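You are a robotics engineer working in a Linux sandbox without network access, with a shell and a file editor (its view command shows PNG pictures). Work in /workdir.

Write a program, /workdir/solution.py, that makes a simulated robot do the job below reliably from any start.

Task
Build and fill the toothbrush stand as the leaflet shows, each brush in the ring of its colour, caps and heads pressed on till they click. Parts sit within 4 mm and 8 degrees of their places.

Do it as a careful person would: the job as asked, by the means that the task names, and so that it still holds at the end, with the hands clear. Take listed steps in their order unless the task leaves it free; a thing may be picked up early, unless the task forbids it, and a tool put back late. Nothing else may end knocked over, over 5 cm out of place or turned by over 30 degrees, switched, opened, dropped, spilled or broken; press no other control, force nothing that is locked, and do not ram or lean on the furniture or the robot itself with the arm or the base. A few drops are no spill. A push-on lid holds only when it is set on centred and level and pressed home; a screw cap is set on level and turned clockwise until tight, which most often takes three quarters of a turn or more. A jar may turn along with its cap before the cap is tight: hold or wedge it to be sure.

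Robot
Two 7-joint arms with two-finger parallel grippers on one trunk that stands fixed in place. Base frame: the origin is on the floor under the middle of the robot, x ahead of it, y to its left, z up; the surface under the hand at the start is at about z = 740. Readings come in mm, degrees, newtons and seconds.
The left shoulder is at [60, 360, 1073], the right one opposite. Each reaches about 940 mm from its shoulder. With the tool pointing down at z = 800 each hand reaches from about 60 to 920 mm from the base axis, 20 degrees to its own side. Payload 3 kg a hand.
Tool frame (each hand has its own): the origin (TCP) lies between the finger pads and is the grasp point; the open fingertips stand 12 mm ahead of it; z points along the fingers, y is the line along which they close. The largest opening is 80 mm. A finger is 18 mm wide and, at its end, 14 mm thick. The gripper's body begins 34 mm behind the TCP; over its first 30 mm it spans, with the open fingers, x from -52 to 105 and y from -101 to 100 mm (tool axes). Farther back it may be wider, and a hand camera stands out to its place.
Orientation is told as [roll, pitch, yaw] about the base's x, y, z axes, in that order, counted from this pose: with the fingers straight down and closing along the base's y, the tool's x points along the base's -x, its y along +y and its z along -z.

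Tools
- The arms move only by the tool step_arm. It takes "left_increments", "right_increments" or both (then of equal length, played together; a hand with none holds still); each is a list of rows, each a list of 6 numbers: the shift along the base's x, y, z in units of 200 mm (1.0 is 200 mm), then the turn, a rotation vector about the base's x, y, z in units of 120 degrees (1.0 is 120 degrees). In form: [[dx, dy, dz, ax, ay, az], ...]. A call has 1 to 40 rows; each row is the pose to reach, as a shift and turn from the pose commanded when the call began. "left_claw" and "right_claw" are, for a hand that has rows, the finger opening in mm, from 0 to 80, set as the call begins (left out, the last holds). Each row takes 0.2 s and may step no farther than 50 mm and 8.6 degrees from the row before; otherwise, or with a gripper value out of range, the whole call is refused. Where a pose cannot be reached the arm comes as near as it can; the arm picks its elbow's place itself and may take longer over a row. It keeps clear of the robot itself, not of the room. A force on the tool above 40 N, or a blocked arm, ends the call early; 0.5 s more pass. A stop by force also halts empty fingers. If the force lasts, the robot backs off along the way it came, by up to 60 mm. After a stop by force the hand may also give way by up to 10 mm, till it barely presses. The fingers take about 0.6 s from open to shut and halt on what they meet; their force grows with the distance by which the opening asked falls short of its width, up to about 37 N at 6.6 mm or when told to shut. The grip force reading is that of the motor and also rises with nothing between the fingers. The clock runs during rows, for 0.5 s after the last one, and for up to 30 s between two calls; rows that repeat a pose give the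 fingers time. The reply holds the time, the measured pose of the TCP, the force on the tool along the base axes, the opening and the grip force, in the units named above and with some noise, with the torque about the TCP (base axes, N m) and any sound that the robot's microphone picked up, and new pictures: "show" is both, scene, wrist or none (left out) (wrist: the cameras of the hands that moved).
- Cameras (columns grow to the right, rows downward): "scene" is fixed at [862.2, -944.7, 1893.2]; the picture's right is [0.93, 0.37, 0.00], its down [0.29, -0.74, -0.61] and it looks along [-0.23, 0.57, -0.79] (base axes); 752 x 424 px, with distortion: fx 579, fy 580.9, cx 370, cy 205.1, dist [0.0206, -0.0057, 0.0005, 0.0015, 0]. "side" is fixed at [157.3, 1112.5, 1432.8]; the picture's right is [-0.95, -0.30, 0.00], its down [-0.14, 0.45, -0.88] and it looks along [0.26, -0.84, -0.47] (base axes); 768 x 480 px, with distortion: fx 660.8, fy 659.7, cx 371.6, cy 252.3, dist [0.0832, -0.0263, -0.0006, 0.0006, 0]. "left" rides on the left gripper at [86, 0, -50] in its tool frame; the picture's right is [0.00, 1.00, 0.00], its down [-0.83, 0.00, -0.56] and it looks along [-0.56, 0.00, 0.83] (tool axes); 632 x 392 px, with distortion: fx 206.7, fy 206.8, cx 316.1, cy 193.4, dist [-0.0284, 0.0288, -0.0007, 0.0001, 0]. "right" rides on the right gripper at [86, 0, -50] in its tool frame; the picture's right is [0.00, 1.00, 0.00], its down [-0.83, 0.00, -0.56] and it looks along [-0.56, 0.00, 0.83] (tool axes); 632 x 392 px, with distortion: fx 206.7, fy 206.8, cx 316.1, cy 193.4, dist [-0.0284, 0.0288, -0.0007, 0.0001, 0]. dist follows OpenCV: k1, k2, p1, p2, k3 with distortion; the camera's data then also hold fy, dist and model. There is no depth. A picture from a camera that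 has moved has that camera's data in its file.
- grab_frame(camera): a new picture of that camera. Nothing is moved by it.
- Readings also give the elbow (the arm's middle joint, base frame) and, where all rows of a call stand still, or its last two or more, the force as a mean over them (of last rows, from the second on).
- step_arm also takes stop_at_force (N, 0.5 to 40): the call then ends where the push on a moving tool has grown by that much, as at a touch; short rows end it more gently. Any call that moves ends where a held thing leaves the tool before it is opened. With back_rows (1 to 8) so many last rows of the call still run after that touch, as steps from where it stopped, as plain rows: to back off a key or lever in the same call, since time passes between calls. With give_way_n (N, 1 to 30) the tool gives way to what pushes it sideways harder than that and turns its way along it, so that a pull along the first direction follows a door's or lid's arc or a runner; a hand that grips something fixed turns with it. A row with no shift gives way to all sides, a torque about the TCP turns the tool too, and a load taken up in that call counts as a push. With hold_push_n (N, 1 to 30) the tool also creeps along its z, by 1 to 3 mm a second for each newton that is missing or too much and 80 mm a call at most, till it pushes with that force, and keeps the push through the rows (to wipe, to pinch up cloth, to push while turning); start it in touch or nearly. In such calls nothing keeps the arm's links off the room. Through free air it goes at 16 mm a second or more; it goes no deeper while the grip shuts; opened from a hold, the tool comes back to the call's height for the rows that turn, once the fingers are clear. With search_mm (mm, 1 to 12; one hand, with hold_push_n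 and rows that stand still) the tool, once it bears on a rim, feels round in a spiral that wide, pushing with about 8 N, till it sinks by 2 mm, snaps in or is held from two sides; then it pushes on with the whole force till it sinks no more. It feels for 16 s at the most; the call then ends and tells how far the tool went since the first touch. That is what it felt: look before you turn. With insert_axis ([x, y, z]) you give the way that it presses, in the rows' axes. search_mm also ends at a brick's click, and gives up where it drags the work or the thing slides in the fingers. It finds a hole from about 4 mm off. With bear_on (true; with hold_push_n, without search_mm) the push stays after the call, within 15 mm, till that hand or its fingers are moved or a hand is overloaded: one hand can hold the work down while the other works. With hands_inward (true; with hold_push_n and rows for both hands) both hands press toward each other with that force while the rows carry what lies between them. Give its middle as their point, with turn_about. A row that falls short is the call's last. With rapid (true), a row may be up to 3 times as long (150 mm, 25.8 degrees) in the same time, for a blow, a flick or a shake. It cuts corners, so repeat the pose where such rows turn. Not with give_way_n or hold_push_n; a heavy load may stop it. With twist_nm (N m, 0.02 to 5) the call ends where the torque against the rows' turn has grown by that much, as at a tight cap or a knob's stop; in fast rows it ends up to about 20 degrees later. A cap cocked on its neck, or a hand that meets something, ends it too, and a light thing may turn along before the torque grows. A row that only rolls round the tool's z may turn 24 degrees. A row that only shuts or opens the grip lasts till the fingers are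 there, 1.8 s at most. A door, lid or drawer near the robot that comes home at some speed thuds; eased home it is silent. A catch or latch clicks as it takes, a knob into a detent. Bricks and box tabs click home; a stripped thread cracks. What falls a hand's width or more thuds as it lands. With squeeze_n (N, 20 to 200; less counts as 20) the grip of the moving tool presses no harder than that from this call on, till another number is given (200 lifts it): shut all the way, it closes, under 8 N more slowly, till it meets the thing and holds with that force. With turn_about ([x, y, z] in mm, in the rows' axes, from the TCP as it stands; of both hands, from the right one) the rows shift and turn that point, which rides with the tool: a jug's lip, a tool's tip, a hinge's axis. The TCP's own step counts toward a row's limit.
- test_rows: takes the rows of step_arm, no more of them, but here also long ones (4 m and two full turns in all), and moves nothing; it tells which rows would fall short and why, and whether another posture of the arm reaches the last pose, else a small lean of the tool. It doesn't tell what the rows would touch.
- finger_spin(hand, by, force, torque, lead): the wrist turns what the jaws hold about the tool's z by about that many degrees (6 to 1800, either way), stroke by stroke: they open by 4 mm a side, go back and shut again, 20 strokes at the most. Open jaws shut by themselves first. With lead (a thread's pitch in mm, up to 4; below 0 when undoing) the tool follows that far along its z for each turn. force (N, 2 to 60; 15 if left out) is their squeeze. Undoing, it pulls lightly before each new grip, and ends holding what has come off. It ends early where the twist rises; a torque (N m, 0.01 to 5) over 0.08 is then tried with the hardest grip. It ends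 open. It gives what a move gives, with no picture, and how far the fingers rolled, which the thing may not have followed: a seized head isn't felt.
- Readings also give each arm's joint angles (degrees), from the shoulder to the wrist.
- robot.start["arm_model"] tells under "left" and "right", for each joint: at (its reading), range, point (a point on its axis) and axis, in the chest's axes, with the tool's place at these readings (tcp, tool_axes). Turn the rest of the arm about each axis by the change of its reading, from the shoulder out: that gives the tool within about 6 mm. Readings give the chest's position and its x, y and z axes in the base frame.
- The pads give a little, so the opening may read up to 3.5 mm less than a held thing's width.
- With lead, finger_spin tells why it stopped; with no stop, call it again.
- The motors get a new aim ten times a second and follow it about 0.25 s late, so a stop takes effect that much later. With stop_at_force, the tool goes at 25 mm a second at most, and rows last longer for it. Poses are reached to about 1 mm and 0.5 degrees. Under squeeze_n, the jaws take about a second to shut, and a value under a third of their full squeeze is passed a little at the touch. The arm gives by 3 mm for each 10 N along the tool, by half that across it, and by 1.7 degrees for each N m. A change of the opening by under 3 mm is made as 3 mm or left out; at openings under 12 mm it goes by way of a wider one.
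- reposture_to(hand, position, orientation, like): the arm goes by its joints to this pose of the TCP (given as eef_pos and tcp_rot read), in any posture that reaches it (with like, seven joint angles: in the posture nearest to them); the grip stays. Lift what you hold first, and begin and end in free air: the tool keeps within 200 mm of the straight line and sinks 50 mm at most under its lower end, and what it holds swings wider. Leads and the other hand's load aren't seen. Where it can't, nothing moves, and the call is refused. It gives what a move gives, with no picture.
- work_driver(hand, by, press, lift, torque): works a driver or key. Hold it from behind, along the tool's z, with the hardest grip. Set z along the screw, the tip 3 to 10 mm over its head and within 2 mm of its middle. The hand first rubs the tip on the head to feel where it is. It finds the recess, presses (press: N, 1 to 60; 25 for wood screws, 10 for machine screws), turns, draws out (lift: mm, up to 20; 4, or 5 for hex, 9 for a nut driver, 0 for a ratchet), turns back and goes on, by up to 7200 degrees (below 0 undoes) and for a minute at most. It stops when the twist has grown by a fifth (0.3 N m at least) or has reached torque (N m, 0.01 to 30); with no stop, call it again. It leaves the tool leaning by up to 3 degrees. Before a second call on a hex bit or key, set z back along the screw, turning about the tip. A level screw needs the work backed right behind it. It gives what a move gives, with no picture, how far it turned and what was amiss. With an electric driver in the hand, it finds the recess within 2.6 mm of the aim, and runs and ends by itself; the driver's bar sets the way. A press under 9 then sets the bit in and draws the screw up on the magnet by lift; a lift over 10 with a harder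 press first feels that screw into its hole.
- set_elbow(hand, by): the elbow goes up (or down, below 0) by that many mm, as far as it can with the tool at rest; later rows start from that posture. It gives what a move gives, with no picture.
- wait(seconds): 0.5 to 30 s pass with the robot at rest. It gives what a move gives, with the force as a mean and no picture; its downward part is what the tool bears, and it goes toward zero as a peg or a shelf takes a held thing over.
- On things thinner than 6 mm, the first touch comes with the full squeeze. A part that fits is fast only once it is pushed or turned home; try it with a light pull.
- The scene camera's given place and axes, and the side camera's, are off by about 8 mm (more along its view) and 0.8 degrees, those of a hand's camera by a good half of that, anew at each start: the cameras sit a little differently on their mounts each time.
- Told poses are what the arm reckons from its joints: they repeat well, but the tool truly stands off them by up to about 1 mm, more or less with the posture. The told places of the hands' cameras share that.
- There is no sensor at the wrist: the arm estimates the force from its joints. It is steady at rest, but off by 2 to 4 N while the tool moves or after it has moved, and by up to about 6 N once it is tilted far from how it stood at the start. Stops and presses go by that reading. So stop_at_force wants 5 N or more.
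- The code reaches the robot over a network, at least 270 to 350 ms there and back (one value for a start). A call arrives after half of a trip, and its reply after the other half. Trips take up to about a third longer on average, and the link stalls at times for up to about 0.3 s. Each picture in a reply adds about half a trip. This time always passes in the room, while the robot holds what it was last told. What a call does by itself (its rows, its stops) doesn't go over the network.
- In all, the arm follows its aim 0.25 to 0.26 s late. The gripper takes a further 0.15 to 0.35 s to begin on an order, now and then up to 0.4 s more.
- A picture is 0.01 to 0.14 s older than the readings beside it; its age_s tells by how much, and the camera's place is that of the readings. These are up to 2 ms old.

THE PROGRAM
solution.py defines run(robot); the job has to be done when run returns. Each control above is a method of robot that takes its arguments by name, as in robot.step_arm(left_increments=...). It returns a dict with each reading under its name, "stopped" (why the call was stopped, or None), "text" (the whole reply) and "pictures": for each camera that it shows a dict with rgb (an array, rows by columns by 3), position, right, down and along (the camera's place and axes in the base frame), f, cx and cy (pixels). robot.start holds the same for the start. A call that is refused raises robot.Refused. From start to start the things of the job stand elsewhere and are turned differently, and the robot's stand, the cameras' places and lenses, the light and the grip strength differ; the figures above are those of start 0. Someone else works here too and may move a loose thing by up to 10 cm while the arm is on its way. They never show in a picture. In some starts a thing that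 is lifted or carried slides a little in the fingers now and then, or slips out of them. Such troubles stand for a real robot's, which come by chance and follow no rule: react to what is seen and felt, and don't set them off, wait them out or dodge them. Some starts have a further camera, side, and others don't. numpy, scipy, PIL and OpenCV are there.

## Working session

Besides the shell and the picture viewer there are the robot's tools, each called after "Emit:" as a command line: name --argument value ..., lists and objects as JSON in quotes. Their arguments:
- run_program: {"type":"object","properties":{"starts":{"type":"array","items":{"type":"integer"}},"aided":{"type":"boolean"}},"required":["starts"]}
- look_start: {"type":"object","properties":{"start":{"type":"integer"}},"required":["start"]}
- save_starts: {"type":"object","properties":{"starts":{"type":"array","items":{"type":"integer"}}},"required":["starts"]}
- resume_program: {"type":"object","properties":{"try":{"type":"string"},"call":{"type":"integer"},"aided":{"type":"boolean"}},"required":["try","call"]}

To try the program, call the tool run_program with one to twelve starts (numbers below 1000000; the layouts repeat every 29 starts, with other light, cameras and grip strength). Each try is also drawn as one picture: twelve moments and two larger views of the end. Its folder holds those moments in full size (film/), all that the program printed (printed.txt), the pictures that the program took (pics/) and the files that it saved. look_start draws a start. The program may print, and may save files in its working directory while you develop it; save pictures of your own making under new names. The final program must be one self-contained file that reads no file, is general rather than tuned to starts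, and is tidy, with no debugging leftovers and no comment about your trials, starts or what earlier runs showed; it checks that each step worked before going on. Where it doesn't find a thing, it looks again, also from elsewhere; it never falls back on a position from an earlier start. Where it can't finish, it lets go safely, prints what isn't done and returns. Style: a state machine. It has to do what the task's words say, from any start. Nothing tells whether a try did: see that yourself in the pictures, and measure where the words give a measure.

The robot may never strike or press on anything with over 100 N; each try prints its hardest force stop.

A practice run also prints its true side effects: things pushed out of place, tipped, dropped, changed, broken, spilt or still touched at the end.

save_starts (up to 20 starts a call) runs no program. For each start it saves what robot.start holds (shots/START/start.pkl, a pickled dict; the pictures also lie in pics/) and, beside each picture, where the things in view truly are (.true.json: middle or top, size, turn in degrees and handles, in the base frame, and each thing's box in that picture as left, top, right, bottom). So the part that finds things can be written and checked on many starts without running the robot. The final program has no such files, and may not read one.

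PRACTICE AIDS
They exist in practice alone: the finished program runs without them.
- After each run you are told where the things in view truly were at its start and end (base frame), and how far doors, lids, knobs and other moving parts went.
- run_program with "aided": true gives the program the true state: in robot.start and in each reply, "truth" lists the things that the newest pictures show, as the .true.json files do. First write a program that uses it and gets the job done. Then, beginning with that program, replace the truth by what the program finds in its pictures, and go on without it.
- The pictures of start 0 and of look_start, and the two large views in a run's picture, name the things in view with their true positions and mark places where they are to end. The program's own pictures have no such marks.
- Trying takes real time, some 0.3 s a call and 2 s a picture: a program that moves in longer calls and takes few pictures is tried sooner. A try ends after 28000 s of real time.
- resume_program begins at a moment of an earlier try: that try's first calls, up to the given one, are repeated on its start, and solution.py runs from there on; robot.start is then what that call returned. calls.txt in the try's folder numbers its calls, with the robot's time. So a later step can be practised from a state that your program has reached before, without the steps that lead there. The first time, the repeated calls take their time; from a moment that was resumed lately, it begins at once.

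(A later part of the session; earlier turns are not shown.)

View /workdir/w/a.png

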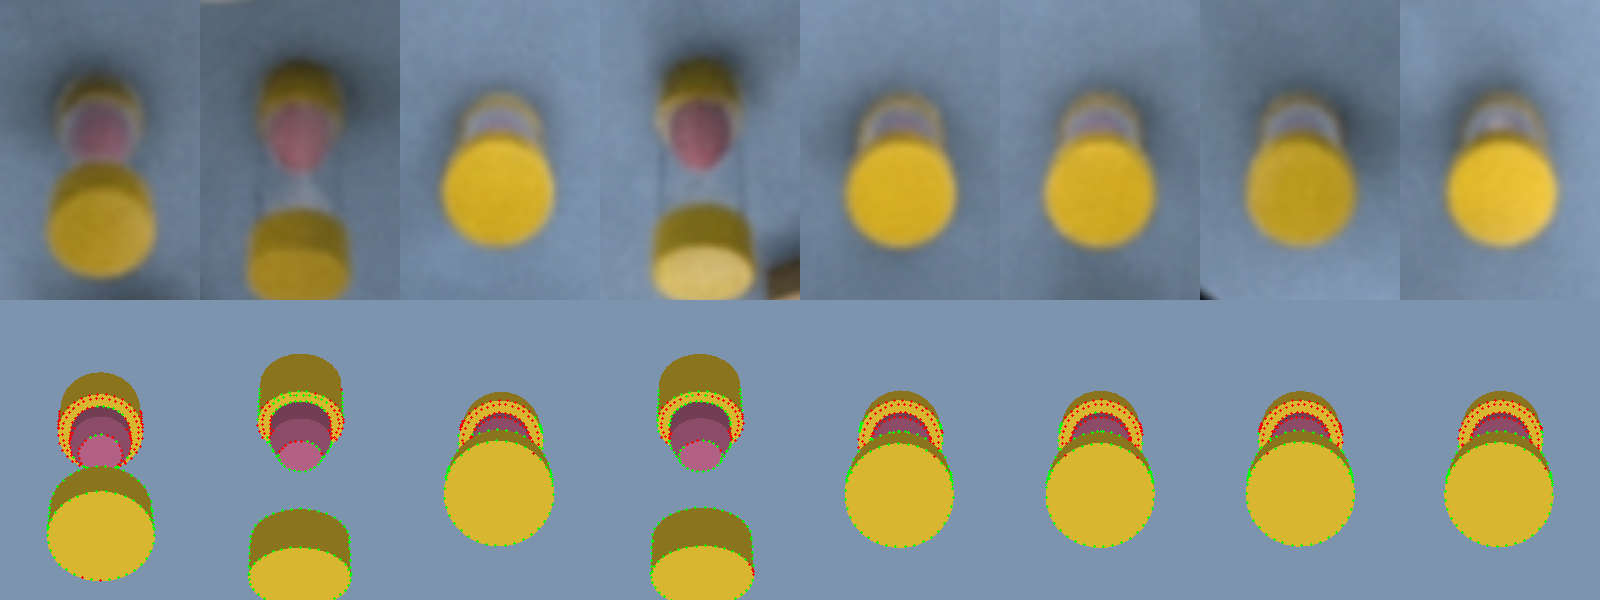

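```bash
cd /workdir/w; ls; wc -l p/*; cat p/10_model*
```

```text
a.png
after.txt
b.png
ba0.py
ba1.py
before.txt
build.py
c.png
c8.pkl
d.png
det100.pkl
det101.pkl
det102.pkl
det103.pkl
det104.pkl
det105.pkl
det106.pkl
det107.pkl
det108.pkl
det109.pkl
det110.pkl
det111.pkl
dev.py
ed.py
exp_head.py
f.sh
fg.py
fg2.py
geo.py
lay.py
lay2.py
m0.png
m100.pkl
m12.png
m18.png
m24.png
m6.png
mk.py
mont.py
o1.txt
o2.txt
ov0.py
p
p2.py
p3.py
p_old1
p_old2
p_old3
p_old4
prof.py
pv.py
s1.py
s2.py
s3.py
s4.py
shapes.pkl
st.py
sv.py
t1.py
t10.py
t11.py
t12.py
t13.py
t14.py
t15.py
t16.py
t17.py
t18.py
t19.py
t2.py
t3.py
t4.py
t5.py
t6.py
t7.py
t8.py
t9.py
tail.py
v1.py
x8.pkl
x_drop.py
x_servo.py
x_shape.py
  327 p/10_model.py
  287 p/20_vision.py
  246 p/30_search.py
  258 p/40_arm.py
  210 p/50_plan.py
  613 p/60_job.py
 1941 total
"""Builds the toothbrush stand and fills it, guided by the two hand cameras.

Every part has a model made of convex solids. The same models serve to find the parts
in the pictures, to fit their poses to the pictures' edges and to keep the hands clear.
Lengths are in mm, angles in degrees, forces in N.
"""
import collections
import contextlib
import copy
import functools
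import heapq
import itertools
import math

import cv2
import numpy as np
from scipy.spatial.transform import Rotation

TABLE = 740.0
UP = np.array([0.0, 0.0, 1.0])


# ----------------------------------------------------------------------------- geometry

def turn(axis, angle):
    return Rotation.from_euler(axis, angle, degrees=True).as_matrix()


def from_vector(vector):
    return Rotation.from_rotvec(vector, degrees=True).as_matrix()


def to_vector(matrix):
    return Rotation.from_matrix(matrix).as_rotvec(degrees=True)


def wrap(angle, period=360.0):
    return (angle + period / 2) % period - period / 2


def length(vector):
    return np.linalg.norm(vector, axis=-1)


def unit(vector):
    return vector / np.maximum(length(vector), 1e-9)[..., None]


def grid(*axes):
    return np.stack(np.meshgrid(*axes, indexing='ij'), -1).reshape(-1, len(axes))


def spaced(low, high, step):
    """The middles of equal steps of at most that length from low to high."""
    count = max(1, int(np.ceil((high - low) / step)))
    return low + (np.arange(count) + 0.5) * (high - low) / count


class Pose:
    def __init__(self, p=(0, 0, 0), R=np.eye(3)):
        self.p, self.R = np.array(p, float), np.array(R, float)

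    def __mul__(self, other):
        return Pose(self.apply(other.p), self.R @ other.R)

    def inverse(self):
        return Pose(-self.R.T @ self.p, self.R.T)

    def apply(self, points):
        return np.asarray(points, float) @ self.R.T + self.p

    def local(self, points):
        return (np.asarray(points, float) - self.p) @ self.R

    def shifted(self, shift):
        return Pose(self.p + shift, self.R)

    def raised(self, height):
        return self.shifted(UP * height)

    @property
    def yaw(self):
        return np.degrees(np.arctan2(self.R[1, 0] - self.R[0, 1], self.R[0, 0] + self.R[1, 1]))

    @property
    def lean(self):
        return np.degrees(np.arccos(np.clip(self.R[2, 2], -1, 1)))


def upright(x, y, z, yaw=0.0):
    return Pose((x, y, z), turn('z', yaw))


# ------------------------------------------------------------------------------- models

PAINTS = {
    'table': (93, 110, 130), 'wood': (132, 107, 74), 'hole': (67, 51, 32), 'white': (162, 162, 162),
    'grey': (103, 108, 116), 'dark': (38, 41, 45), 'steel': (112, 113, 116), 'yellow': (160, 135, 35),
    'teal': (38, 114, 118), 'pink': (132, 72, 98), 'green': (48, 102, 65), 'blue': (36, 64, 118),
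    'orange': (140, 84, 30), 'pale': (135, 143, 152), 'sand': (132, 72, 98), 'glass': (160, 135, 35),
    'unknown': (90, 90, 90)}
PAINT = {name: index for index, name in enumerate(PAINTS)}
RGB = np.array(list(PAINTS.values()), float)
# Paints whose look cannot be relied on, and paints that differ little from each other in shade.
VAGUE = tuple(PAINT[name] for name in ('unknown', 'steel', 'hole', 'sand', 'glass'))
PALE = tuple(PAINT[name] for name in ('table', 'white', 'pale'))
COLOURS = ('pink', 'green', 'blue', 'orange')


class Solid:
    """A convex piece along its own z: a cone frustum with end radii a and b, or a box
    with half sides a and b. soft tells how far rounding draws in the edges at its two ends."""

    def __init__(self, is_round, z0, z1, a, b, paint, pose, soft):
        self.is_round, self.z0, self.z1, self.a, self.b, self.soft = is_round, z0, z1, a, b, soft
        self.paint, self.pose, self.flat = PAINT[paint], pose, z1 - z0 < 0.2
        if is_round:
            angle = np.arange(24) * np.pi / 12
            slope = (a - b) / (z1 - z0)
            sides = np.c_[np.cos(angle), np.sin(angle), np.full(24, slope)]
            limits = np.full(24, a * np.cos(np.pi / 24) + slope * z0)
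        else:
            sides, limits = np.array([[1, 0, 0], [-1, 0, 0], [0, 1, 0], [0, -1, 0]]), [a, a, b, b]
        normals = np.vstack([UP, -UP, sides])
        self.normals = unit(normals) @ pose.R.T
        self.limits = np.r_[z1, -z0, limits] / length(normals) + self.normals @ pose.p
        self.centre = pose.apply((0, 0, (z0 + z1) / 2))
        self.radius = np.hypot(max(a, b) if is_round else np.hypot(a, b), (z1 - z0) / 2)

    def entry(self, eye, rays):
        """How far each ray runs to the solid (infinite if it misses), and the face it meets."""
        rate = rays @ self.normals.T
        reach = (self.limits - self.normals @ eye) / np.where(np.abs(rate) < 1e-9, 1e-9, rate)
        inward = np.where(rate <= -1e-9, reach, -np.inf)
        near, far = inward.max(1), np.where(rate > -1e-9, reach, np.inf).min(1)
        return np.where((near < far) & (near > 0), near, np.inf), self.normals[inward.argmax(1)]

    def distance(self, points):
        x, y, z = self.pose.local(points).T
        height = np.maximum(z - self.z1, self.z0 - z)
        if self.is_round:
            gaps = np.c_[np.hypot(x, y) - np.interp(z, [self.z0, self.z1], [self.a, self.b]), height]
        else:
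            gaps = np.c_[np.abs(x) - self.a, np.abs(y) - self.b, height]
        return length(np.maximum(gaps, 0)) + np.minimum(gaps.max(1), 0)

    def creases(self):
        """Points on the solid's edges, the edges' directions, and the shifts that rounding gives them."""
        step = np.clip(self.radius / 6, 1.5, 6)
        ends = [(self.z1, self.b, self.soft[1], -1)] + ([] if self.flat else [(self.z0, self.a, self.soft[0], 1)])
        rows = []
        for z, radius, soft, inward in ends:
            if self.is_round:
                for angle in spaced(0, 2 * np.pi, min(step, 2.5) / radius):
                    c, s = np.cos(angle), np.sin(angle)
                    rows.append((radius * c, radius * s, z, -s, c, 0, -soft * c, -soft * s, soft * inward))
                continue
            for side in (-1, 1):
                rows += [(x, side * self.b, z, 1, 0, 0, 0, -soft * side, soft * inward)
                         for x in spaced(1 - self.a, self.a - 1, min(step, self.a / 4))]
                rows += [(side * self.a, y, z, 0, 1, 0, -soft * side, 0, soft * inward)
                         for y in spaced(1 - self.b, self.b - 1, min(step, self.b / 4))]
        if not self.is_round and self.z1 - self.z0 > 5:
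            rows += [(x * self.a, y * self.b, z, 0, 0, 1, -x * self.soft[1], -y * self.soft[1], 0)
                     for x, y, z in grid([-1, 1], [-1, 1], spaced(self.z0 + 1, self.z1 - 1, step))]
        points, ways, shifts = np.split(np.array(rows, float), 3, 1)
        return self.pose.apply(points), ways @ self.pose.R.T, shifts @ self.pose.R.T

    def outline(self, eye):
        """The creases and, of a round solid, the two lines of its silhouette as seen from eye."""
        points, ways, shifts = ([part] for part in self.creases)
        x, y, z = self.pose.local(eye)
        slope = (self.b - self.a) / (self.z1 - self.z0)
        ratio = (self.a + slope * (z - self.z0)) / max(np.hypot(x, y), 1e-6)
        if self.is_round and not self.flat and abs(ratio) < 0.95:
            heights = spaced(self.z0, self.z1, 2.0)
            for side in (-1, 1):
                angle = np.arctan2(y, x) + side * np.arccos(ratio)
                out = np.array([np.cos(angle), np.sin(angle), 0])
                radii = self.a + slope * (heights - self.z0)
                points.append(self.pose.apply(radii[:, None] * out + heights[:, None] * UP))
                ways.append(np.tile(self.pose.R @ unit(out * slope + UP), (len(heights), 1)))
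                shifts.append(np.zeros((len(heights), 3)))
        return np.vstack(points), np.vstack(ways), np.vstack(shifts)

    def moved(self, pose):
        return Solid(self.is_round, self.z0, self.z1, self.a, self.b, list(PAINTS)[self.paint],
                     pose * self.pose, self.soft)


def rod(z0, z1, r0, r1, paint, x=0.0, y=0.0, R=np.eye(3), z=0.0, soft=(0, 0)):
    return Solid(True, z0, z1, r0, r1, paint, Pose((x, y, z), R), soft)


def box(z0, z1, half_x, half_y, paint, x=0.0, y=0.0, R=np.eye(3), z=0.0, soft=(0, 0)):
    return Solid(False, z0, z1, half_x, half_y, paint, Pose((x, y, z), R), soft)


def disc(z, radius, paint, x=0.0, y=0.0):
    return rod(z, z + 0.05, radius, radius, paint, x, y)


RINGS = dict(zip(COLOURS, (-78.0, -26.0, 26.0, 78.0)))
TO_FRONT = turn('x', 90)


def model(kind, colour='white'):
    """The solids of a thing, in its own frame: the origin under its middle, its front towards -y."""
    if kind == 'base':
        return ([box(0, 18, 140, 72, 'wood'), disc(18, 16, 'hole', -28, -36), disc(18, 12.5, 'hole', 28, -36)]
                + [disc(18, 13.5, 'hole', x, 40) for x in RINGS.values()]
                + [box(18, 18.05, 6, 22.9, 'hole', x, 40) for x in (-122, 122)]
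                + [rod(18, 27.8, 23.6, 21.7, 'grey', x, -36, soft=(0, 0.7)) for x in (-96, 96)])
    if kind == 'shelf':
        return ([box(0, 10, 136, 22, 'wood', soft=(0.1, 0.1))] + [disc(10, 4.6, 'hole', x) for x in (-122, 122)]
                + [disc(10.2, 19, ring, x) for ring, x in RINGS.items()]
                + [disc(10.25, 13.7, 'hole', x) for x in RINGS.values()])
    if kind == 'handle':
        return [rod(0, 14.2, 12.6, 12.6, 'white', soft=(0.6, 0)), rod(14.2, 92.1, 12.7, 12.8, colour),
                rod(92.1, 103.8, 12.8, 11.8, 'white'), rod(103.8, 112.5, 11.8, 8.2, 'white'),
                rod(112.5, 128, 2.3, 2.3, 'steel'), rod(11, 12.9, 4.55, 4.55, 'white', z=82.3, R=TO_FRONT)]
    if kind == 'head':
        tufts = [rod(3.5, 10, 1.15, 1.15, colour, 4.4 * np.cos(angle), z=57.5 + 4.4 * np.sin(angle), R=TO_FRONT)
                 for angle in np.radians(range(36, 360, 72))]
        return [rod(0, 17.4, 7.35, 7.6, colour, soft=(0.15, 0)), rod(17.4, 30.5, 7.6, 4.2, 'white'),
                rod(30.5, 54, 4.2, 3.5, 'white'), rod(-1.4, 3.5, 6.5, 6.5, 'white', z=57.4, R=TO_FRONT),
                rod(3.5, 9.9, 4.2, 4.2, 'pale', z=57.5, R=TO_FRONT)] + tufts
    return {
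        'board': lambda: [box(0, 58, 5, 22, 'wood', soft=(0.2, 0.2)), rod(58, 78, 4.1, 4.1, 'steel', soft=(0, 0.4))],
        'cap': lambda: [rod(0, 14, 9.6, 10.1, 'white', soft=(0.3, 0.45)), disc(-0.05, 4.3, 'grey')],
        'cup': lambda: [rod(0, 70, 26.5, 22.4, 'white', soft=(-0.3, 0.55))],
        'timer': lambda: [rod(0, 16.1, 11.8, 11.8, 'yellow', soft=(0.7, 0)), disc(16.1, 10.6, 'glass'),
                          rod(16.1, 22.8, 8.3, 8.3, 'sand'), rod(22.8, 28.6, 8.3, 5.7, 'sand'),
                          rod(56.9, 68, 11.8, 11.8, 'yellow', soft=(0, 0.2))],
        'dispenser': lambda: [rod(0, 78, 15.1, 15.1, 'pale', soft=(0.4, 0)), rod(78, 97.7, 15, 14.4, 'teal', soft=(0, 0.45))],
        'holder': lambda: [box(0, 17, 55, 34, 'dark')],
        'rack': lambda: [box(0, 6, 99.5, 44, 'dark'), box(6, 25, 99.5, 22, 'dark', 0, 22)],
        'rest': lambda: [box(0, 6.2, 119, 25, 'dark')] + [box(6.2, 17, 5, 25, 'dark', x) for x in (-52, 52)],
        'leaflet': lambda: [box(0, 330, 210, 1, 'white', R=turn('x', -30))],
    }[kind]()


class Thing:
    def __init__(self, kind, pose, colour='white', solids=None):
        self.kind, self.colour, self.pose, self.height = kind, colour, pose, pose.p[2]
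        self.solids = solids or model(kind, colour)
        self.middle = np.mean([solid.centre for solid in self.solids], 0)
        self.radius = max(length(solid.centre - self.middle) + solid.radius for solid in self.solids)
        self.group, self.origin = [self], None

    def __str__(self):
        return self.kind if self.colour == 'white' else f'{self.colour} {self.kind}'

    @property
    def centre(self):
        return self.pose.apply(self.middle)

    def skeleton(self):
        return np.vstack([solid.creases[0] for solid in self.solids if not solid.flat])

    @property
    def points(self):
        return self.pose.apply(self.skeleton)

    def distance(self, points):
        local = self.pose.local(points)
        return np.min([solid.distance(local) for solid in self.solids if not solid.flat], 0)

    def clearance(self, others, enough=25.0):
        """The smallest gap to other things; no more than enough is told."""
        own = self.points
        low, high, least = own.min(0) - enough, own.max(0) + enough, enough
        for other in others:
            if other is self or length(other.centre - self.centre) > other.radius + self.radius + enough:
                continue
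            theirs = other.points
            near = theirs[((theirs > low) & (theirs < high)).all(1)]
            mine = own[((own > theirs.min(0) - enough) & (own < theirs.max(0) + enough)).all(1)]
            for thing, points in ((self, near), (other, mine)):
                if len(points):
                    least = min(least, thing.distance(points).min())
        return least

    def level(self):
        """Stands the thing upright at the height of what bears it, where that is known."""
        if self.height is not None:
            self.pose = upright(*self.pose.p[:2], self.height, self.pose.yaw)

    def join(self, group):
        """Leaves the things it stood with and stands with these from now on."""
        self.group.remove(self)
        self.group = group
        group.append(self)

    def carry_to(self, pose):
        """Moves the thing together with those it stands with."""
        change = pose * self.pose.inverse()
        for member in self.group:
            member.pose = change * member.pose


def within(eye, rays, centre, radius):
    """Which of the rays (unit vectors) pass through that ball."""
    offset = centre - eye
    return rays @ offset > np.sqrt(max(offset @ offset - radius ** 2, 0)) if length(offset) > radius \
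        else np.ones(len(rays), bool)


def cast(things, eye, rays):
    """What each ray meets first: its distance, paint, surface normal and the thing's index."""
    depth = np.where(rays[:, 2] < -1e-3, (TABLE - 0.01 - eye[2]) / np.minimum(rays[:, 2], -1e-3), 1e5)
    paint, owner = np.full(len(rays), PAINT['table']), np.full(len(rays), -1)
    normal = np.tile(UP, (len(rays), 1))
    for index, thing in enumerate(things):
        near = np.flatnonzero(within(eye, rays, thing.centre, thing.radius))
        origin, ways = thing.pose.local(eye), rays[near] @ thing.pose.R
        for solid in thing.solids if len(near) else ():
            some = within(origin, ways, solid.centre, solid.radius)
            if some.any():
                reach, face = solid.entry(origin, ways[some])
                first = reach < depth[near[some]]
                hit = near[some][first]
                depth[hit], paint[hit], owner[hit] = reach[first], solid.paint, index
                normal[hit] = face[first] @ thing.pose.R.T
    return depth, paint, normal, owner
```

```bash
cd /workdir/w; cat p/20_vision*
```

```text
# ------------------------------------------------------------------------------- vision

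FINGER_OUTLINE = (((0, 14.5), 9.5, (0, 14.5), -7), ((7, 16), -6, (11, 26.5), -22), ((11, 26.5), -22, (11, 26.5), -36))


def sample(image, pixels):
    """The image's values at pixels of any shape (..., 2)."""
    flat = pixels.reshape(-1, 2).astype(np.float32)
    rows = np.resize(flat, (len(flat) // 4096 + 1, 4096, 2)) if len(flat) > 4096 else flat[None]
    values = cv2.remap(image, rows, None, cv2.INTER_LINEAR)
    return values.reshape(-1, *image.shape[2:])[:len(flat)].reshape(*pixels.shape[:-1], *image.shape[2:])


def chroma(rgb):
    log = np.log(np.maximum(rgb, 0) + 12.0)
    return log[..., 0] - log[..., 1], log[..., 2] - log[..., 1], log.mean(-1)


def likeness(rgb):
    """For colours (..., 3), how likely each of the paints is, allowing for shade."""
    red, blue, light = (part[..., None] for part in chroma(rgb))
    paint_red, paint_blue, paint_light = (part.astype(np.float32) for part in chroma(RGB))
    spread = 0.06 + 0.13 * np.hypot(paint_red, paint_blue)
    shade = light - paint_light
    misfit = ((red - paint_red) ** 2 + (blue - paint_blue) ** 2) / spread ** 2 \
        + (shade / np.where(shade < 0, np.float32(0.33), np.float32(0.22))) ** 2
    return (1 + misfit / 8) ** -4


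class Lens:
    """What is learnt of one hand camera: how it is off on its mount and the table's hue in it."""

    def __init__(self):
        self.mount, self.hue, self.gains = np.zeros(6), None, np.ones(3, np.float32)


class View:
    """A picture of a hand camera, free of distortion and balanced on the table's colour."""

    def __init__(self, picture, tool, opening, lens, load=None):
        self.tool, self.opening, self.lens, self.offset = tool, opening, lens, np.zeros(3)
        self.load = [copy.copy(load)] if load else []
        self.told = Pose(picture['position'], np.array([picture[k] for k in ('right', 'down', 'along')]).T)
        self.focal = np.array([picture['f'], picture.get('fy', picture['f'])])
        self.centre = np.array([picture['cx'], picture['cy']])
        self.size = np.array(picture['rgb'].shape[1::-1])
        matrix = np.array([[self.focal[0], 0, self.centre[0]], [0, self.focal[1], self.centre[1]], [0, 0, 1]])
        source, _ = cv2.initUndistortRectifyMap(matrix, np.array(picture.get('dist', [0] * 5), float), None, matrix,
                                                tuple(self.size), cv2.CV_32FC2)
        self.inside = ((source > 2) & (source < self.size - 3)).all(-1)
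        self.image = cv2.remap(picture['rgb'].astype(np.float32), source, None, cv2.INTER_CUBIC)
        self.update()
        self.balance()
        self.image = cv2.GaussianBlur(self.image * lens.gains, (0, 0), 0.6)

    def update(self):
        """Takes over the latest corrections of the camera's place."""
        mount = self.lens.mount
        self.camera = (self.told * Pose(mount[:3], from_vector(mount[3:]))).shifted(self.offset)
        self.eye = self.camera.p
        hidden = (~self.inside).astype(np.uint8)
        for side, (near, z0, far, z1) in itertools.product((-1, 1), FINGER_OUTLINE):
            corners = [(x, side * (self.opening / 2 + y), z) for x in (-9.5, 9.5)
                       for span, z in ((near, z0), (far, z1)) for y in span]
            pixels = np.round(self.project(self.tool.apply(corners))).astype(np.int32)
            cv2.fillConvexPoly(hidden, cv2.convexHull(pixels), 1)
        hidden[-24:] = 1
        margin = 5 if mount.any() else 21
        self.usable = 1.0 - cv2.dilate(hidden, np.ones((margin, margin), np.uint8)).astype(np.float32)

    def balance(self):
        """Finds the gains that give the table, the bluest large surface in view, its usual colour."""
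        pixels = grid(*(np.arange(4, size, 6) for size in self.size))
        colours = sample(self.image, pixels)[(sample(self.usable, pixels) > 0.5) & (self.rays(pixels)[:, 2] < -0.3)]
        red, blue, light = chroma(colours)
        tint = blue - red
        if self.lens.hue is None:
            self.lens.hue = np.percentile(tint, 88, method='nearest')
            for _ in range(4):
                self.lens.hue = np.percentile(tint[np.abs(tint - self.lens.hue) < 0.06], 50, method='nearest')
        table = np.abs(tint - self.lens.hue) < 0.06
        if table.sum() > 100:
            lit = np.median(colours[table & (light >= np.median(light[table]))], 0)
            self.lens.gains = (RGB[PAINT['table']] / np.maximum(lit, 1)).astype(np.float32)

    def project(self, points):
        local = self.camera.local(points)
        return local[..., :2] / np.maximum(local[..., 2:], 1e-3) * self.focal + self.centre

    def rays(self, pixels):
        return unit(np.c_[(pixels - self.centre) / self.focal, np.ones(len(pixels))] @ self.camera.R.T)

    def shows(self, points):
        return sample(self.usable, np.clip(self.project(points), -9, 9999)) > 0.99

    def paints(self):
        """For each paint a picture of how surely a pixel shows it."""
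        like = likeness(self.image)
        return np.moveaxis(like / (like.max(-1, keepdims=True) + 0.01), -1, 0).astype(np.float32).copy()

    def explained(self, things):
        """A picture of how surely each pixel shows one of these things."""
        covered = {}
        for thing in things + self.load:
            for solid in thing.solids:
                points = thing.pose.apply(solid.creases[0])
                points = points[self.camera.local(points)[:, 2] > 20]
                if len(points) > 2:
                    mask = covered.setdefault(solid.paint, np.zeros(self.usable.shape, np.float32))
                    cv2.fillConvexPoly(mask, cv2.convexHull(np.round(self.project(points)).astype(np.int32)), 1)
        shares = [cv2.dilate(mask, np.ones((3, 3))) * self.paints[paint] for paint, mask in covered.items()]
        return np.clip(2 * np.max(shares, 0), 0, 1) if shares else np.float32(0)


class Edges:
    """The edges of a thing that a view should show, and the colour step across each.

    The hand shades what it holds and takes it before any background, so there any step counts;
    likewise between pale things and the table, where shade can turn the step round.
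    """

    def __init__(self, view, thing, scene):
        self.view, self.thing, self.any_step = view, thing, thing in view.load
        origin = thing.pose.local(view.eye)
        points, ways, shifts = (np.vstack(part) for part in zip(*(solid.outline(origin) for solid in thing.solids)))
        seen = view.shows(thing.pose.apply(points))
        self.points, self.ways = points[seen], ways[seen]
        self.step, self.sides, self.loose = np.zeros((0, 3)), np.zeros((2, 0), int), np.zeros(0, bool)
        if not seen.any():
            return
        world, pixels, across = self.placed()
        scene = [thing] + [other for other in scene + view.load if other is not thing]
        probes = np.vstack([pixels, pixels - 1.3 * across, pixels + 1.3 * across])
        depth, paint, normal, owner = (part.reshape(3, len(pixels), *part.shape[1:])
                                       for part in cast(scene, view.eye, view.rays(probes)))
        distance = length(world - view.eye)
        colour = RGB[paint] * (0.64 + 0.36 * np.maximum(normal[..., 2:], 0))
        step, mean = colour[2] - colour[1], unit(colour[2] + colour[1])
        step -= 0.6 * mean * (step * mean).sum(1, keepdims=True)
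        covered = ((owner[1:] != 0) & (depth[1:] < distance + 3)).any(0)
        keep = (depth[0] > distance - 1.5) & (owner[1:] == 0).any(0) & ~covered
        keep &= (owner[1] != owner[2]) | (paint[1] != paint[2]) if self.any_step else length(step) > 11
        keep &= (paint[1:] != PAINT['unknown']).all(0)
        self.points, self.ways = (points + shifts)[seen][keep], self.ways[keep]
        self.step, self.sides = step[keep], paint[1:, keep]
        self.loose = self.any_step | (np.isin(self.sides, PALE).all(0) & (self.sides[0] != self.sides[1]))

    def placed(self):
        world = self.thing.pose.apply(self.points)
        pixels = self.view.project(world)
        along = unit(self.view.project(world + 0.1 * self.ways @ self.thing.pose.R.T) - pixels)
        return world, pixels, along[:, ::-1] * (1, -1)

    def measure(self, reach):
        """For each edge point: whether the picture has that edge within reach pixels, how far
        off it lies, the point, and the pixels by which it moves per mm."""
        world, pixels, across = self.placed()
        offsets = np.arange(-np.ceil(reach) - 1, np.ceil(reach) + 1.1, 0.5)
        line = pixels[:, None] + offsets[:, None] * across[:, None]
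        profile = sample(self.view.image, line)
        rise, offsets = profile[:, 2:] - profile[:, :-2], offsets[1:-1]
        slope = np.where(self.loose[:, None], length(rise), (rise * unit(self.step)[:, None]).sum(2))
        size = np.where(self.loose, 60.0, length(self.step))
        before, at, after = slope[:, :-2], slope[:, 1:-1], slope[:, 2:]
        peaks = (at >= before) & (at > after) & (sample(self.view.usable, line[:, 2:-2]) > 0.99)
        merit = np.minimum(at, 0.35 * size[:, None]) / (1 + (offsets[1:-1] / reach) ** 2 * 1.5)
        rows, best = np.arange(len(at)), np.where(peaks, merit, 0).argmax(1)
        before, at, after = before[rows, best], at[rows, best], after[rows, best]
        found = peaks[rows, best] & (at > np.maximum(2.5, 0.07 * size))
        gap = offsets[best + 1] + 0.25 * (before - after) / np.minimum(before - 2 * at + after, -1e-6)
        local = self.view.camera.local(world)
        scaled = across * self.view.focal
        rate = np.c_[scaled, -(scaled * local[:, :2]).sum(1) / local[:, 2]] / local[:, 2:]
        return found, gap, world, rate @ self.view.camera.R.T

    def matched(self):
        """Which edge points the picture bears out, in place and in colour."""
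        if not len(self.points):
            return np.zeros(0, bool)
        found, gap, _, rate = self.measure(2)
        if self.any_step:
            return found & (np.abs(gap) < 1.0)
        _, pixels, across = self.placed()
        like = likeness(sample(self.view.image, pixels + np.array([-2.0, 2.0])[:, None, None] * across))
        fitting = np.take_along_axis(like, self.sides[..., None], 2)[..., 0] > 0.1 * like.max(2)
        return found & (np.abs(gap) < np.maximum(1.3, 0.8 * length(rate))) & fitting.any(0)


def quality(views, thing, scene):
    """The share of a thing's edge points that the views bear out, and their number."""
    matched = np.concatenate([Edges(view, thing, scene).matched() for view in views])
    return matched.sum() / (len(matched) + 4), len(matched)


# How far a thing may be off along x, y, z and round them, by what is known of it.
STANDING = (30, 30, 0.01, 0.01, 0.01, 10)
TUMBLED = (30, 30, 3, 5, 5, 10)
LEANING = (6, 6, 6, 8, 8, 8)
ASKEW = (3, 3, 2, 2, 2, 2)
STAND = (3, 3, 0.7, 0.05, 0.05, 1)
CLOSE_UP = (3, 3, 0.15, 0.05, 0.05, 0.3)
GUIDED = (0.5, 0.5, 0.2, 0.3, 0.3, 0.3)


def adjust(views, freedoms, scene, reaches=(5, 3, 2, 1.5), frame=None, calibrate=False):
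    """Fits the poses of things to the views' edges, and the cameras' mounts too if asked.

    freedoms tells for each thing how far it may be off along x, y, z and round them: in the
    axes and about the origin of frame, or else in the room's axes about the thing's foot.
    """
    things = list(freedoms)
    lenses = list(dict.fromkeys(view.lens for view in views)) if calibrate else []
    spreads = np.concatenate([freedoms[thing] for thing in things] + [(6, 6, 6, 1, 1, 1)] * len(lenses)
                             + [(0.3, 0.3, 0.3)] * (len(views) * calibrate))
    frames = {thing: frame or Pose(thing.pose.p) for thing in things}
    total = np.zeros(len(spreads))
    for stage, reach in enumerate(reaches):
        if stage % 2 == 0:
            sets = [Edges(view, thing, scene) for view in views for thing in things]
        blocks = []
        for edges in (edges for edges in sets if len(edges.points)):
            view, axes = edges.view, frames[edges.thing]
            found, gap, world, rate = edges.measure(reach)
            columns = [6 * things.index(edges.thing) + np.arange(6)]
            slopes = [rate @ axes.R, np.radians(np.cross(world - axes.p, rate)) @ axes.R]
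            if calibrate:
                columns += [6 * (len(things) + lenses.index(view.lens)) + np.arange(6),
                            6 * (len(things) + len(lenses)) + 3 * views.index(view) + np.arange(3)]
                slopes += [-rate @ view.camera.R, -np.radians(np.cross(world - view.eye, rate)) @ view.camera.R, -rate]
            blocks.append((np.concatenate(columns), np.hstack(slopes)[found], gap[found]))
        change = np.zeros(len(spreads))
        for scale in reach * np.array([0.5, 0.35, 0.25, 0.2, 0.2]):
            system, right = np.diag(spreads ** -2.0), -total * spreads ** -2.0
            for columns, slopes, gap in blocks:
                weight = 1 / (1 + ((gap - slopes @ change[columns]) / scale) ** 2) / (0.5 + scale) ** 2
                system[np.ix_(columns, columns)] += slopes.T @ (slopes * weight[:, None])
                right[columns] += slopes.T @ (gap * weight)
            change = np.linalg.solve(system, right)
        total += change
        for thing, twist in zip(things, change[:6 * len(things)].reshape(-1, 6)):
            axes = frames[thing]
            thing.pose = axes * Pose(twist[:3], from_vector(twist[3:])) * axes.inverse() * thing.pose
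            frames[thing] = axes.shifted(axes.R @ twist[:3])
        if calibrate:
            rest = change[6 * len(things):]
            for lens, twist in zip(lenses, rest[:6 * len(lenses)].reshape(-1, 6)):
                lens.mount = lens.mount + twist
            for view, shift in zip(views, rest[6 * len(lenses):].reshape(-1, 3)):
                view.offset = view.offset + shift
                view.update()


def shifted_in_hand(views, scene, knocked):
    """The held part's pose if the views show that it has slid between the pads, or else None.

    The camera rides with the part, so the two pictures differ only in their background; the later counts twice.
    A part that has been knocked against something is more likely to have swung round the pads.
    A cap is too short for a swing to show.
    """
    load, tool = views[-1].load[0], views[-1].tool
    start, twins = load.pose, [copy.copy(views[-1]) for _ in range(3)]
    twins[0].image = views[0].image

    def support():
        sets = [edges for edges in (Edges(twin, load, scene) for twin in twins) if len(edges.points)]
        matched = np.concatenate([edges.matched()[np.abs(edges.placed()[2][:, 1]) > 0.6] for edges in sets] + [[]])
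        return matched.sum() / (len(matched) + 8)

    def fitted(pose, freedom):
        load.pose = pose
        adjust(twins, {load: freedom}, scene, (4, 3, 2, 1.5), frame=Pose(tool.p, stance(heading(tool))))
        return support(), load.pose

    before = twins[0].project(load.points)
    results = [fitted(start.raised(-drop), (0.02, 0.02, 3, 0.02, 0.02, 0.02)) for drop in np.arange(-5 if load.kind == 'cap' else -2.5, 13, 2.5)]
    for swing, drop in itertools.product(range(-12, 13, 4), (-2, 1, 5)) if load.kind != 'cap' else ():
        share, pose = fitted((tool * Pose(R=turn('y', swing)) * tool.inverse() * start).raised(-drop),
                             (0.2, 0.02, 3, 0.02, 3, 0.02))
        results.append((share - (0.04 if knocked else 0.1), pose))
    share, best = max(results, key=lambda result: result[0])
    load.pose = start
    moved = np.percentile(length(twins[0].project(best.apply(load.skeleton)) - before), 80)
    matters = length((best.p - start.p) * (2, 2, 1)) > 1.6
    return best if matters and moved > (3.5 if load.kind == 'cap' else 2.0) and share > support() + 0.06 else None
```

```bash
cd /workdir/w; cat p/30_search*
```

```text
def template(thing):
    """Groups of points on a thing and round it, each with its paint, from the thing's place in plan."""
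    if thing.kind == 'leaflet':
        sheet = Pose((0, 0, TABLE), thing.solids[0].pose.R)
        return [(PAINT['white'], sheet.apply(grid(spaced(-205, 205, 20), [0], [7]))),
                (PAINT['table'], grid(spaced(-205, 205, 20), [-8], [TABLE]))] \
            + [(PAINT['white'], sheet.apply(grid([side * 202], [0], [7, 15, 30, 60]))) for side in (-1, 1)] \
            + [(PAINT['table'], grid([side * 220, side * 226], [0, 4], [TABLE])) for side in (-1, 1)]
    spread = thing.radius + 14
    plan = grid(*[np.linspace(-spread, spread, 91)] * 2, [0])
    found = []
    for way in ((0, 0, 1), (0.6, 0, 1), (-0.6, 0, 1), (0, 0.6, 1), (0, -0.6, 1)):
        eye = thing.centre + 3000 * np.array(way)
        rays = unit(thing.centre + plan - eye)
        depth, paint, _, owner = cast([thing], eye, rays)
        keep = owner == 0
        if not found:
            gap = cv2.distanceTransform((~keep).reshape(91, 91).astype(np.uint8), cv2.DIST_L2, 3).ravel()
            keep = keep | ((gap * spread / 45 > 5) & (gap * spread / 45 < 14))
        found.append(np.c_[eye + rays * depth[:, None] - thing.pose.p * (1, 1, 0), paint][keep])
    found = np.vstack(found)
    found = found[np.random.default_rng(0).permutation(len(found))]
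    groups = [(paint, found[found[:, 3] == paint, :3]) for paint in range(len(PAINTS)) if paint not in VAGUE]
    return [(paint, points[:40]) for paint, points in groups if len(points) > 12]


class Plan:
    """The views' paints laid out on level planes over a part of the table, less the known things."""

    def __init__(self, views, low, high, step, border=0.0, known=()):
        self.views, self.step, self.border = views, step, int(border / step) + 2
        self.weights = [view.usable * (1 - view.explained(list(known))) for view in views]
        self.low = np.array(low, float)
        self.shape = (np.subtract(high, low) / step).astype(int) + 1
        self.layers = {}

    def layer(self, z, paint):
        if (z, paint) not in self.layers:
            corner = np.r_[self.low - self.border * self.step, z]
            size = tuple(self.shape[::-1] + 2 * self.border)
            total = np.full((*size[::-1], 2), (0.1, 0.4), np.float32)
            for view, weight in zip(self.views, self.weights):
                local = view.camera.R.T @ np.c_[(0, self.step, 0), (self.step, 0, 0), corner - view.eye]
                mapping = np.vstack([view.focal[:, None] * local[:2] + view.centre[:, None] * local[2], local[2]])
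                if z < view.eye[2] - 30:
                    total += cv2.warpPerspective(np.dstack([view.paints[paint] * weight, weight]), mapping, size,
                                                 flags=cv2.INTER_LINEAR | cv2.WARP_INVERSE_MAP)
            self.layers[z, paint] = total[..., 0] / total[..., 1]
        return self.layers[z, paint]

    def scores(self, groups, yaw):
        """For each cell, how well the template fits there when turned by yaw."""
        product = np.ones(self.shape, np.float32)
        for paint, points in groups:
            total = np.zeros(self.shape, np.float32)
            cells = np.round((points @ turn('z', yaw).T)[:, :2] / self.step).astype(int) + self.border
            for (i, j), z in zip(cells, np.round(points[:, 2] / 5) * 5):
                total += self.layer(z, paint)[i:i + self.shape[0], j:j + self.shape[1]]
            product *= total / len(points)
        return product ** (1 / len(groups))


class Table:
    """The table as the views show it: its near right and far left corner, and where it is bare."""

    def __init__(self, views, known=()):
        plan = Plan(views, (100, -900), (1300, 900), 5.0, known=known)
        bare = (plan.layer(TABLE, PAINT['table']) > 0.5).astype(np.uint8)
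        bare = cv2.morphologyEx(cv2.morphologyEx(bare, cv2.MORPH_OPEN, np.ones((9, 9))), cv2.MORPH_CLOSE, np.ones((7, 7)))
        self.step, self.corner = plan.step, plan.low - plan.border * plan.step
        self.low, self.high = (self.corner + end(np.argwhere(bare), 0) * self.step for end in (np.min, np.max))
        self.rooms = cv2.distanceTransform(bare, cv2.DIST_L2, 5) * self.step

    def room(self, points):
        """How far the table is bare round each point."""
        return sample(self.rooms, ((points[:, :2] - self.corner) / self.step)[:, ::-1])


def candidates(views, thing, known, low, high, step, yaws, count):
    """The likeliest poses in a part of the table, for a thing at its present height and lean."""
    groups = template(thing)
    plan = Plan(views, low, high, step, max(length(points[:, :2]).max() for _, points in groups), known)
    best, best_yaw = np.zeros(plan.shape, np.float32), np.zeros(plan.shape)
    for yaw in yaws:
        score = plan.scores(groups, yaw)
        best_yaw[score > best] = yaw
        best = np.maximum(best, score)
    size = 2 * int(10 / step) + 1
    cells = np.argwhere(best >= cv2.dilate(best, np.ones((size, size), np.uint8)))
    cells = cells[np.argsort(-best[tuple(cells.T)])[:count]]
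    return [Pose((*(plan.low + cell * step), thing.pose.p[2]), turn('z', best_yaw[tuple(cell)]) @ thing.pose.R)
            for cell in cells]


def coverage(views, thing, scene):
    """The share of a thing's visible surface that shows the right paint, for its worst main paint."""
    paints, values = [], []
    for view in views:
        things = [thing] + [other for other in scene + view.load if other is not thing]
        ball = grid(*[np.linspace(-1, 1, 41)] * 2) * thing.radius
        points = thing.centre + ball @ view.camera.R[:, :2].T
        points = points[view.shows(points)]
        if len(points):
            _, paint, _, owner = cast(things, view.eye, unit(points - view.eye))
            column, row = np.round(view.project(points[owner == 0])).astype(int).T
            paints.append(paint[owner == 0])
            values.append(view.paints[paints[-1], row, column] > 0.25)
    paints, values = np.concatenate(paints + [[]]), np.concatenate(values + [[]])
    plain = paints[~np.isin(paints, (*VAGUE, PAINT['pale']))]
    main = [paint for paint in np.unique(plain) if (plain == paint).mean() > 0.15]
    return min([values[paints == paint].mean() for paint in main], default=0.0)


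def is_gone(view, thing, scene):
    """Whether a view has a near and open sight of a thing's place and does not show it there."""
    top = thing.pose.apply([(0, 0, thing.skeleton[:, 2].max())])
    if length(top[0] - view.eye) > 350 or view.shows(thing.points).mean() < 0.9:
        return False
    return cast(scene, view.eye, unit(top - view.eye))[3][0] == scene.index(thing) and coverage([view], thing, scene) < 0.1


def belief(views, thing, scene):
    """From 0 to 1, how well the views bear out that the thing is where its pose says."""
    return quality(views, thing, scene)[0] * min(1.0, coverage(views, thing, scene) / 0.7)


def fitted_belief(views, thing, others, freedom):
    """Fits a thing to the views. Gives its pose and the belief in it: none if it floats or lies inside another."""
    adjust(views, {thing: freedom}, others, (7, 4, 3, 2))
    floats = min(thing.points[:, 2].min() - TABLE, thing.clearance(others)) > 6
    inside = any(other.distance(thing.centre[None])[0] < 2 for other in others)
    return 0.0 if floats or inside else belief(views, thing, others), thing.pose


def search(views, thing, scene, low, high, step=4.0, yaws=None, count=6, freedom=STANDING):
    """Looks for a thing between the corners low and high. Gives the best belief and its pose."""
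    start, results = thing.pose, [(0.0, thing.pose)]
    others = [other for other in scene if other is not thing]
    if yaws is None:
        is_round = all(solid.is_round for solid in thing.solids) and (start.lean < 20 or start.lean > 160)
        yaws = [0] if is_round else spaced(0, 360, min(12.0, np.degrees(7 / thing.radius)))
    for pose in candidates(views, thing, others, low, high, step, yaws, count):
        thing.pose = pose
        results.append(fitted_belief(views, thing, others, freedom))
    thing.pose = start
    return max(results, key=lambda result: result[0])


def rest_poses(part):
    """The ways in which a part can come to rest, at the heights of the table, the base's top and the shelf's."""
    turns = {'shelf': [], 'board': [turn('y', 90), turn('x', 90)], 'handle': [turn('y', 90)], 'head': [turn('y', 90)]}
    for axes in [np.eye(3)] + turns.get(part.kind, [turn('y', 90), turn('y', 180)]):
        for height in (0, 18, 76):
            yield Pose((0, 0, TABLE + height - (part.skeleton @ axes[2]).min()), axes)


def locate(views, part, scene, low, high, hints):
    """Looks for a part that may stand, lie or lean anyhow, first at the poses hinted. Gives the belief and its pose."""
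    trial, others, results = copy.copy(part), [thing for thing in scene if thing is not part], []
    for trial.pose in hints:
        results.append(fitted_belief(views, trial, others, ASKEW))
    for trial.pose in rest_poses(part):
        results.append(search(views, trial, others, low, high, count=4, freedom=TUMBLED))
    share, pose = max(results, key=lambda result: result[0])
    for start, yaw in itertools.product([pose] + hints[:2], range(0, 360, 45)) if share < 0.7 else ():
        pivot = start.apply(part.middle if start.lean > 45 else (0, 0, 8))
        trial.pose = Pose(pivot, from_vector(18 * turn('z', yaw)[:, 0])) * start.shifted(-pivot)
        results.append(fitted_belief(views, trial, others, LEANING))
    return max(results, key=lambda result: result[0])


def orient(views, part, scene):
    """Settles which end of a located part is which, how it is spun round its axis and what bears it."""
    def evidence(pose):
        part.pose = pose
        matched = np.concatenate([Edges(view, part, scene).matched() for view in views])
        return matched.sum() - 0.5 * (~matched).sum(), len(matched)

    def merit(pose):
        score, count = evidence(pose)
        return score + count * (0.03 * pose.R[2, 2] + min(0, coverage(views, part, scene) - 0.6))

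    ends = []
    for part.pose in (part.pose, part.pose * Pose((0, 0, part.skeleton[:, 2].max()), turn('y', 180))):
        adjust(views, {part: ASKEW}, scene, (3, 2, 1.5))
        ends.append(part.pose)
    pose = max(ends, key=merit)
    if part.kind in ('handle', 'head'):
        pose = max((pose * Pose(R=turn('z', spin)) for spin in range(0, 360, 8)), key=evidence)
    part.pose = pose
    adjust(views, {part: (1, 1, 1, 2, 2, 6)}, scene, (3, 2, 1.5), frame=pose)
    if part.points[:, 2].min() < TABLE + 2:
        part.pose = part.pose.raised(TABLE - part.points[:, 2].min())
        part.height = TABLE if part.pose.lean < 5 else None
        part.level()


def as_one(group):
    """One rigid thing made of things that stand together, in the frame of the first."""
    anchor = group[0].pose.inverse()
    return Thing(group[0].kind, group[0].pose,
                 solids=[solid.moved(anchor * member.pose) for member in group for solid in member.solids])


def search_group(views, group, scene, low, high):
    """Looks for things that stand together. Gives the belief and the first one's pose."""
    whole = as_one(group)
    whole.pose = Pose(whole.pose.p)
    yaws = spaced(-135, -45, 1.2) if whole.kind == 'leaflet' else None
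    return search(views, whole, [thing for thing in scene if thing not in group], low, high, yaws=yaws)


def expected_groups():
    """The things of the job, in the groups in which they are laid out."""
    def at(kind, x=0, y=0, z=0, colour='white'):
        return Thing(kind, upright(x, y, TABLE + z), colour)

    places = (-75, -25, 25, 75)
    groups = [[at('base')], [at('rest'), at('shelf', z=17)], [at('holder'), at('board', -30, 0, 5), at('board', 30, 0, 5)],
              [at('leaflet')], [at('rack')] + [at(kind, x, y, 6, 'unknown') for kind, y in (('handle', 20), ('head', -29))
                                               for x in places]]
    groups += [[at(kind)] for kind in ('cup', 'cup', 'dispenser', 'timer', 'cap', 'cap')]
    for group in groups:
        for thing in group:
            thing.group = group
    return groups


def assign_colours(views, things, scene):
    """Gives four handles, or four heads, the four colours in the way that the views show best."""
    votes = np.zeros((len(things), len(COLOURS)))
    for view, (index, thing) in itertools.product(views, enumerate(things)):
        band = next(solid for solid in thing.solids if solid.paint == PAINT[thing.colour])
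        points = thing.pose.apply(grid([-4, 0, 4], [-4, 0, 4], np.linspace(band.z0, band.z1, 9)))
        points = points[view.shows(points)]
        if len(points):
            _, paint, _, owner = cast(scene, view.eye, unit(points - view.eye))
            pixels = view.project(points[(owner == scene.index(thing)) & (paint == band.paint)])
            column, row = np.round(pixels).astype(int).T
            votes[index] += [view.paints[PAINT[colour], row, column].sum() for colour in COLOURS]
    shares = votes / (votes.sum(1, keepdims=True) + 1)
    order = max(itertools.permutations(range(len(COLOURS))), key=lambda o: shares[np.arange(len(o)), o].sum())
    for thing, index in zip(things, order):
        thing.colour, thing.solids = COLOURS[index], model(thing.kind, COLOURS[index])
```

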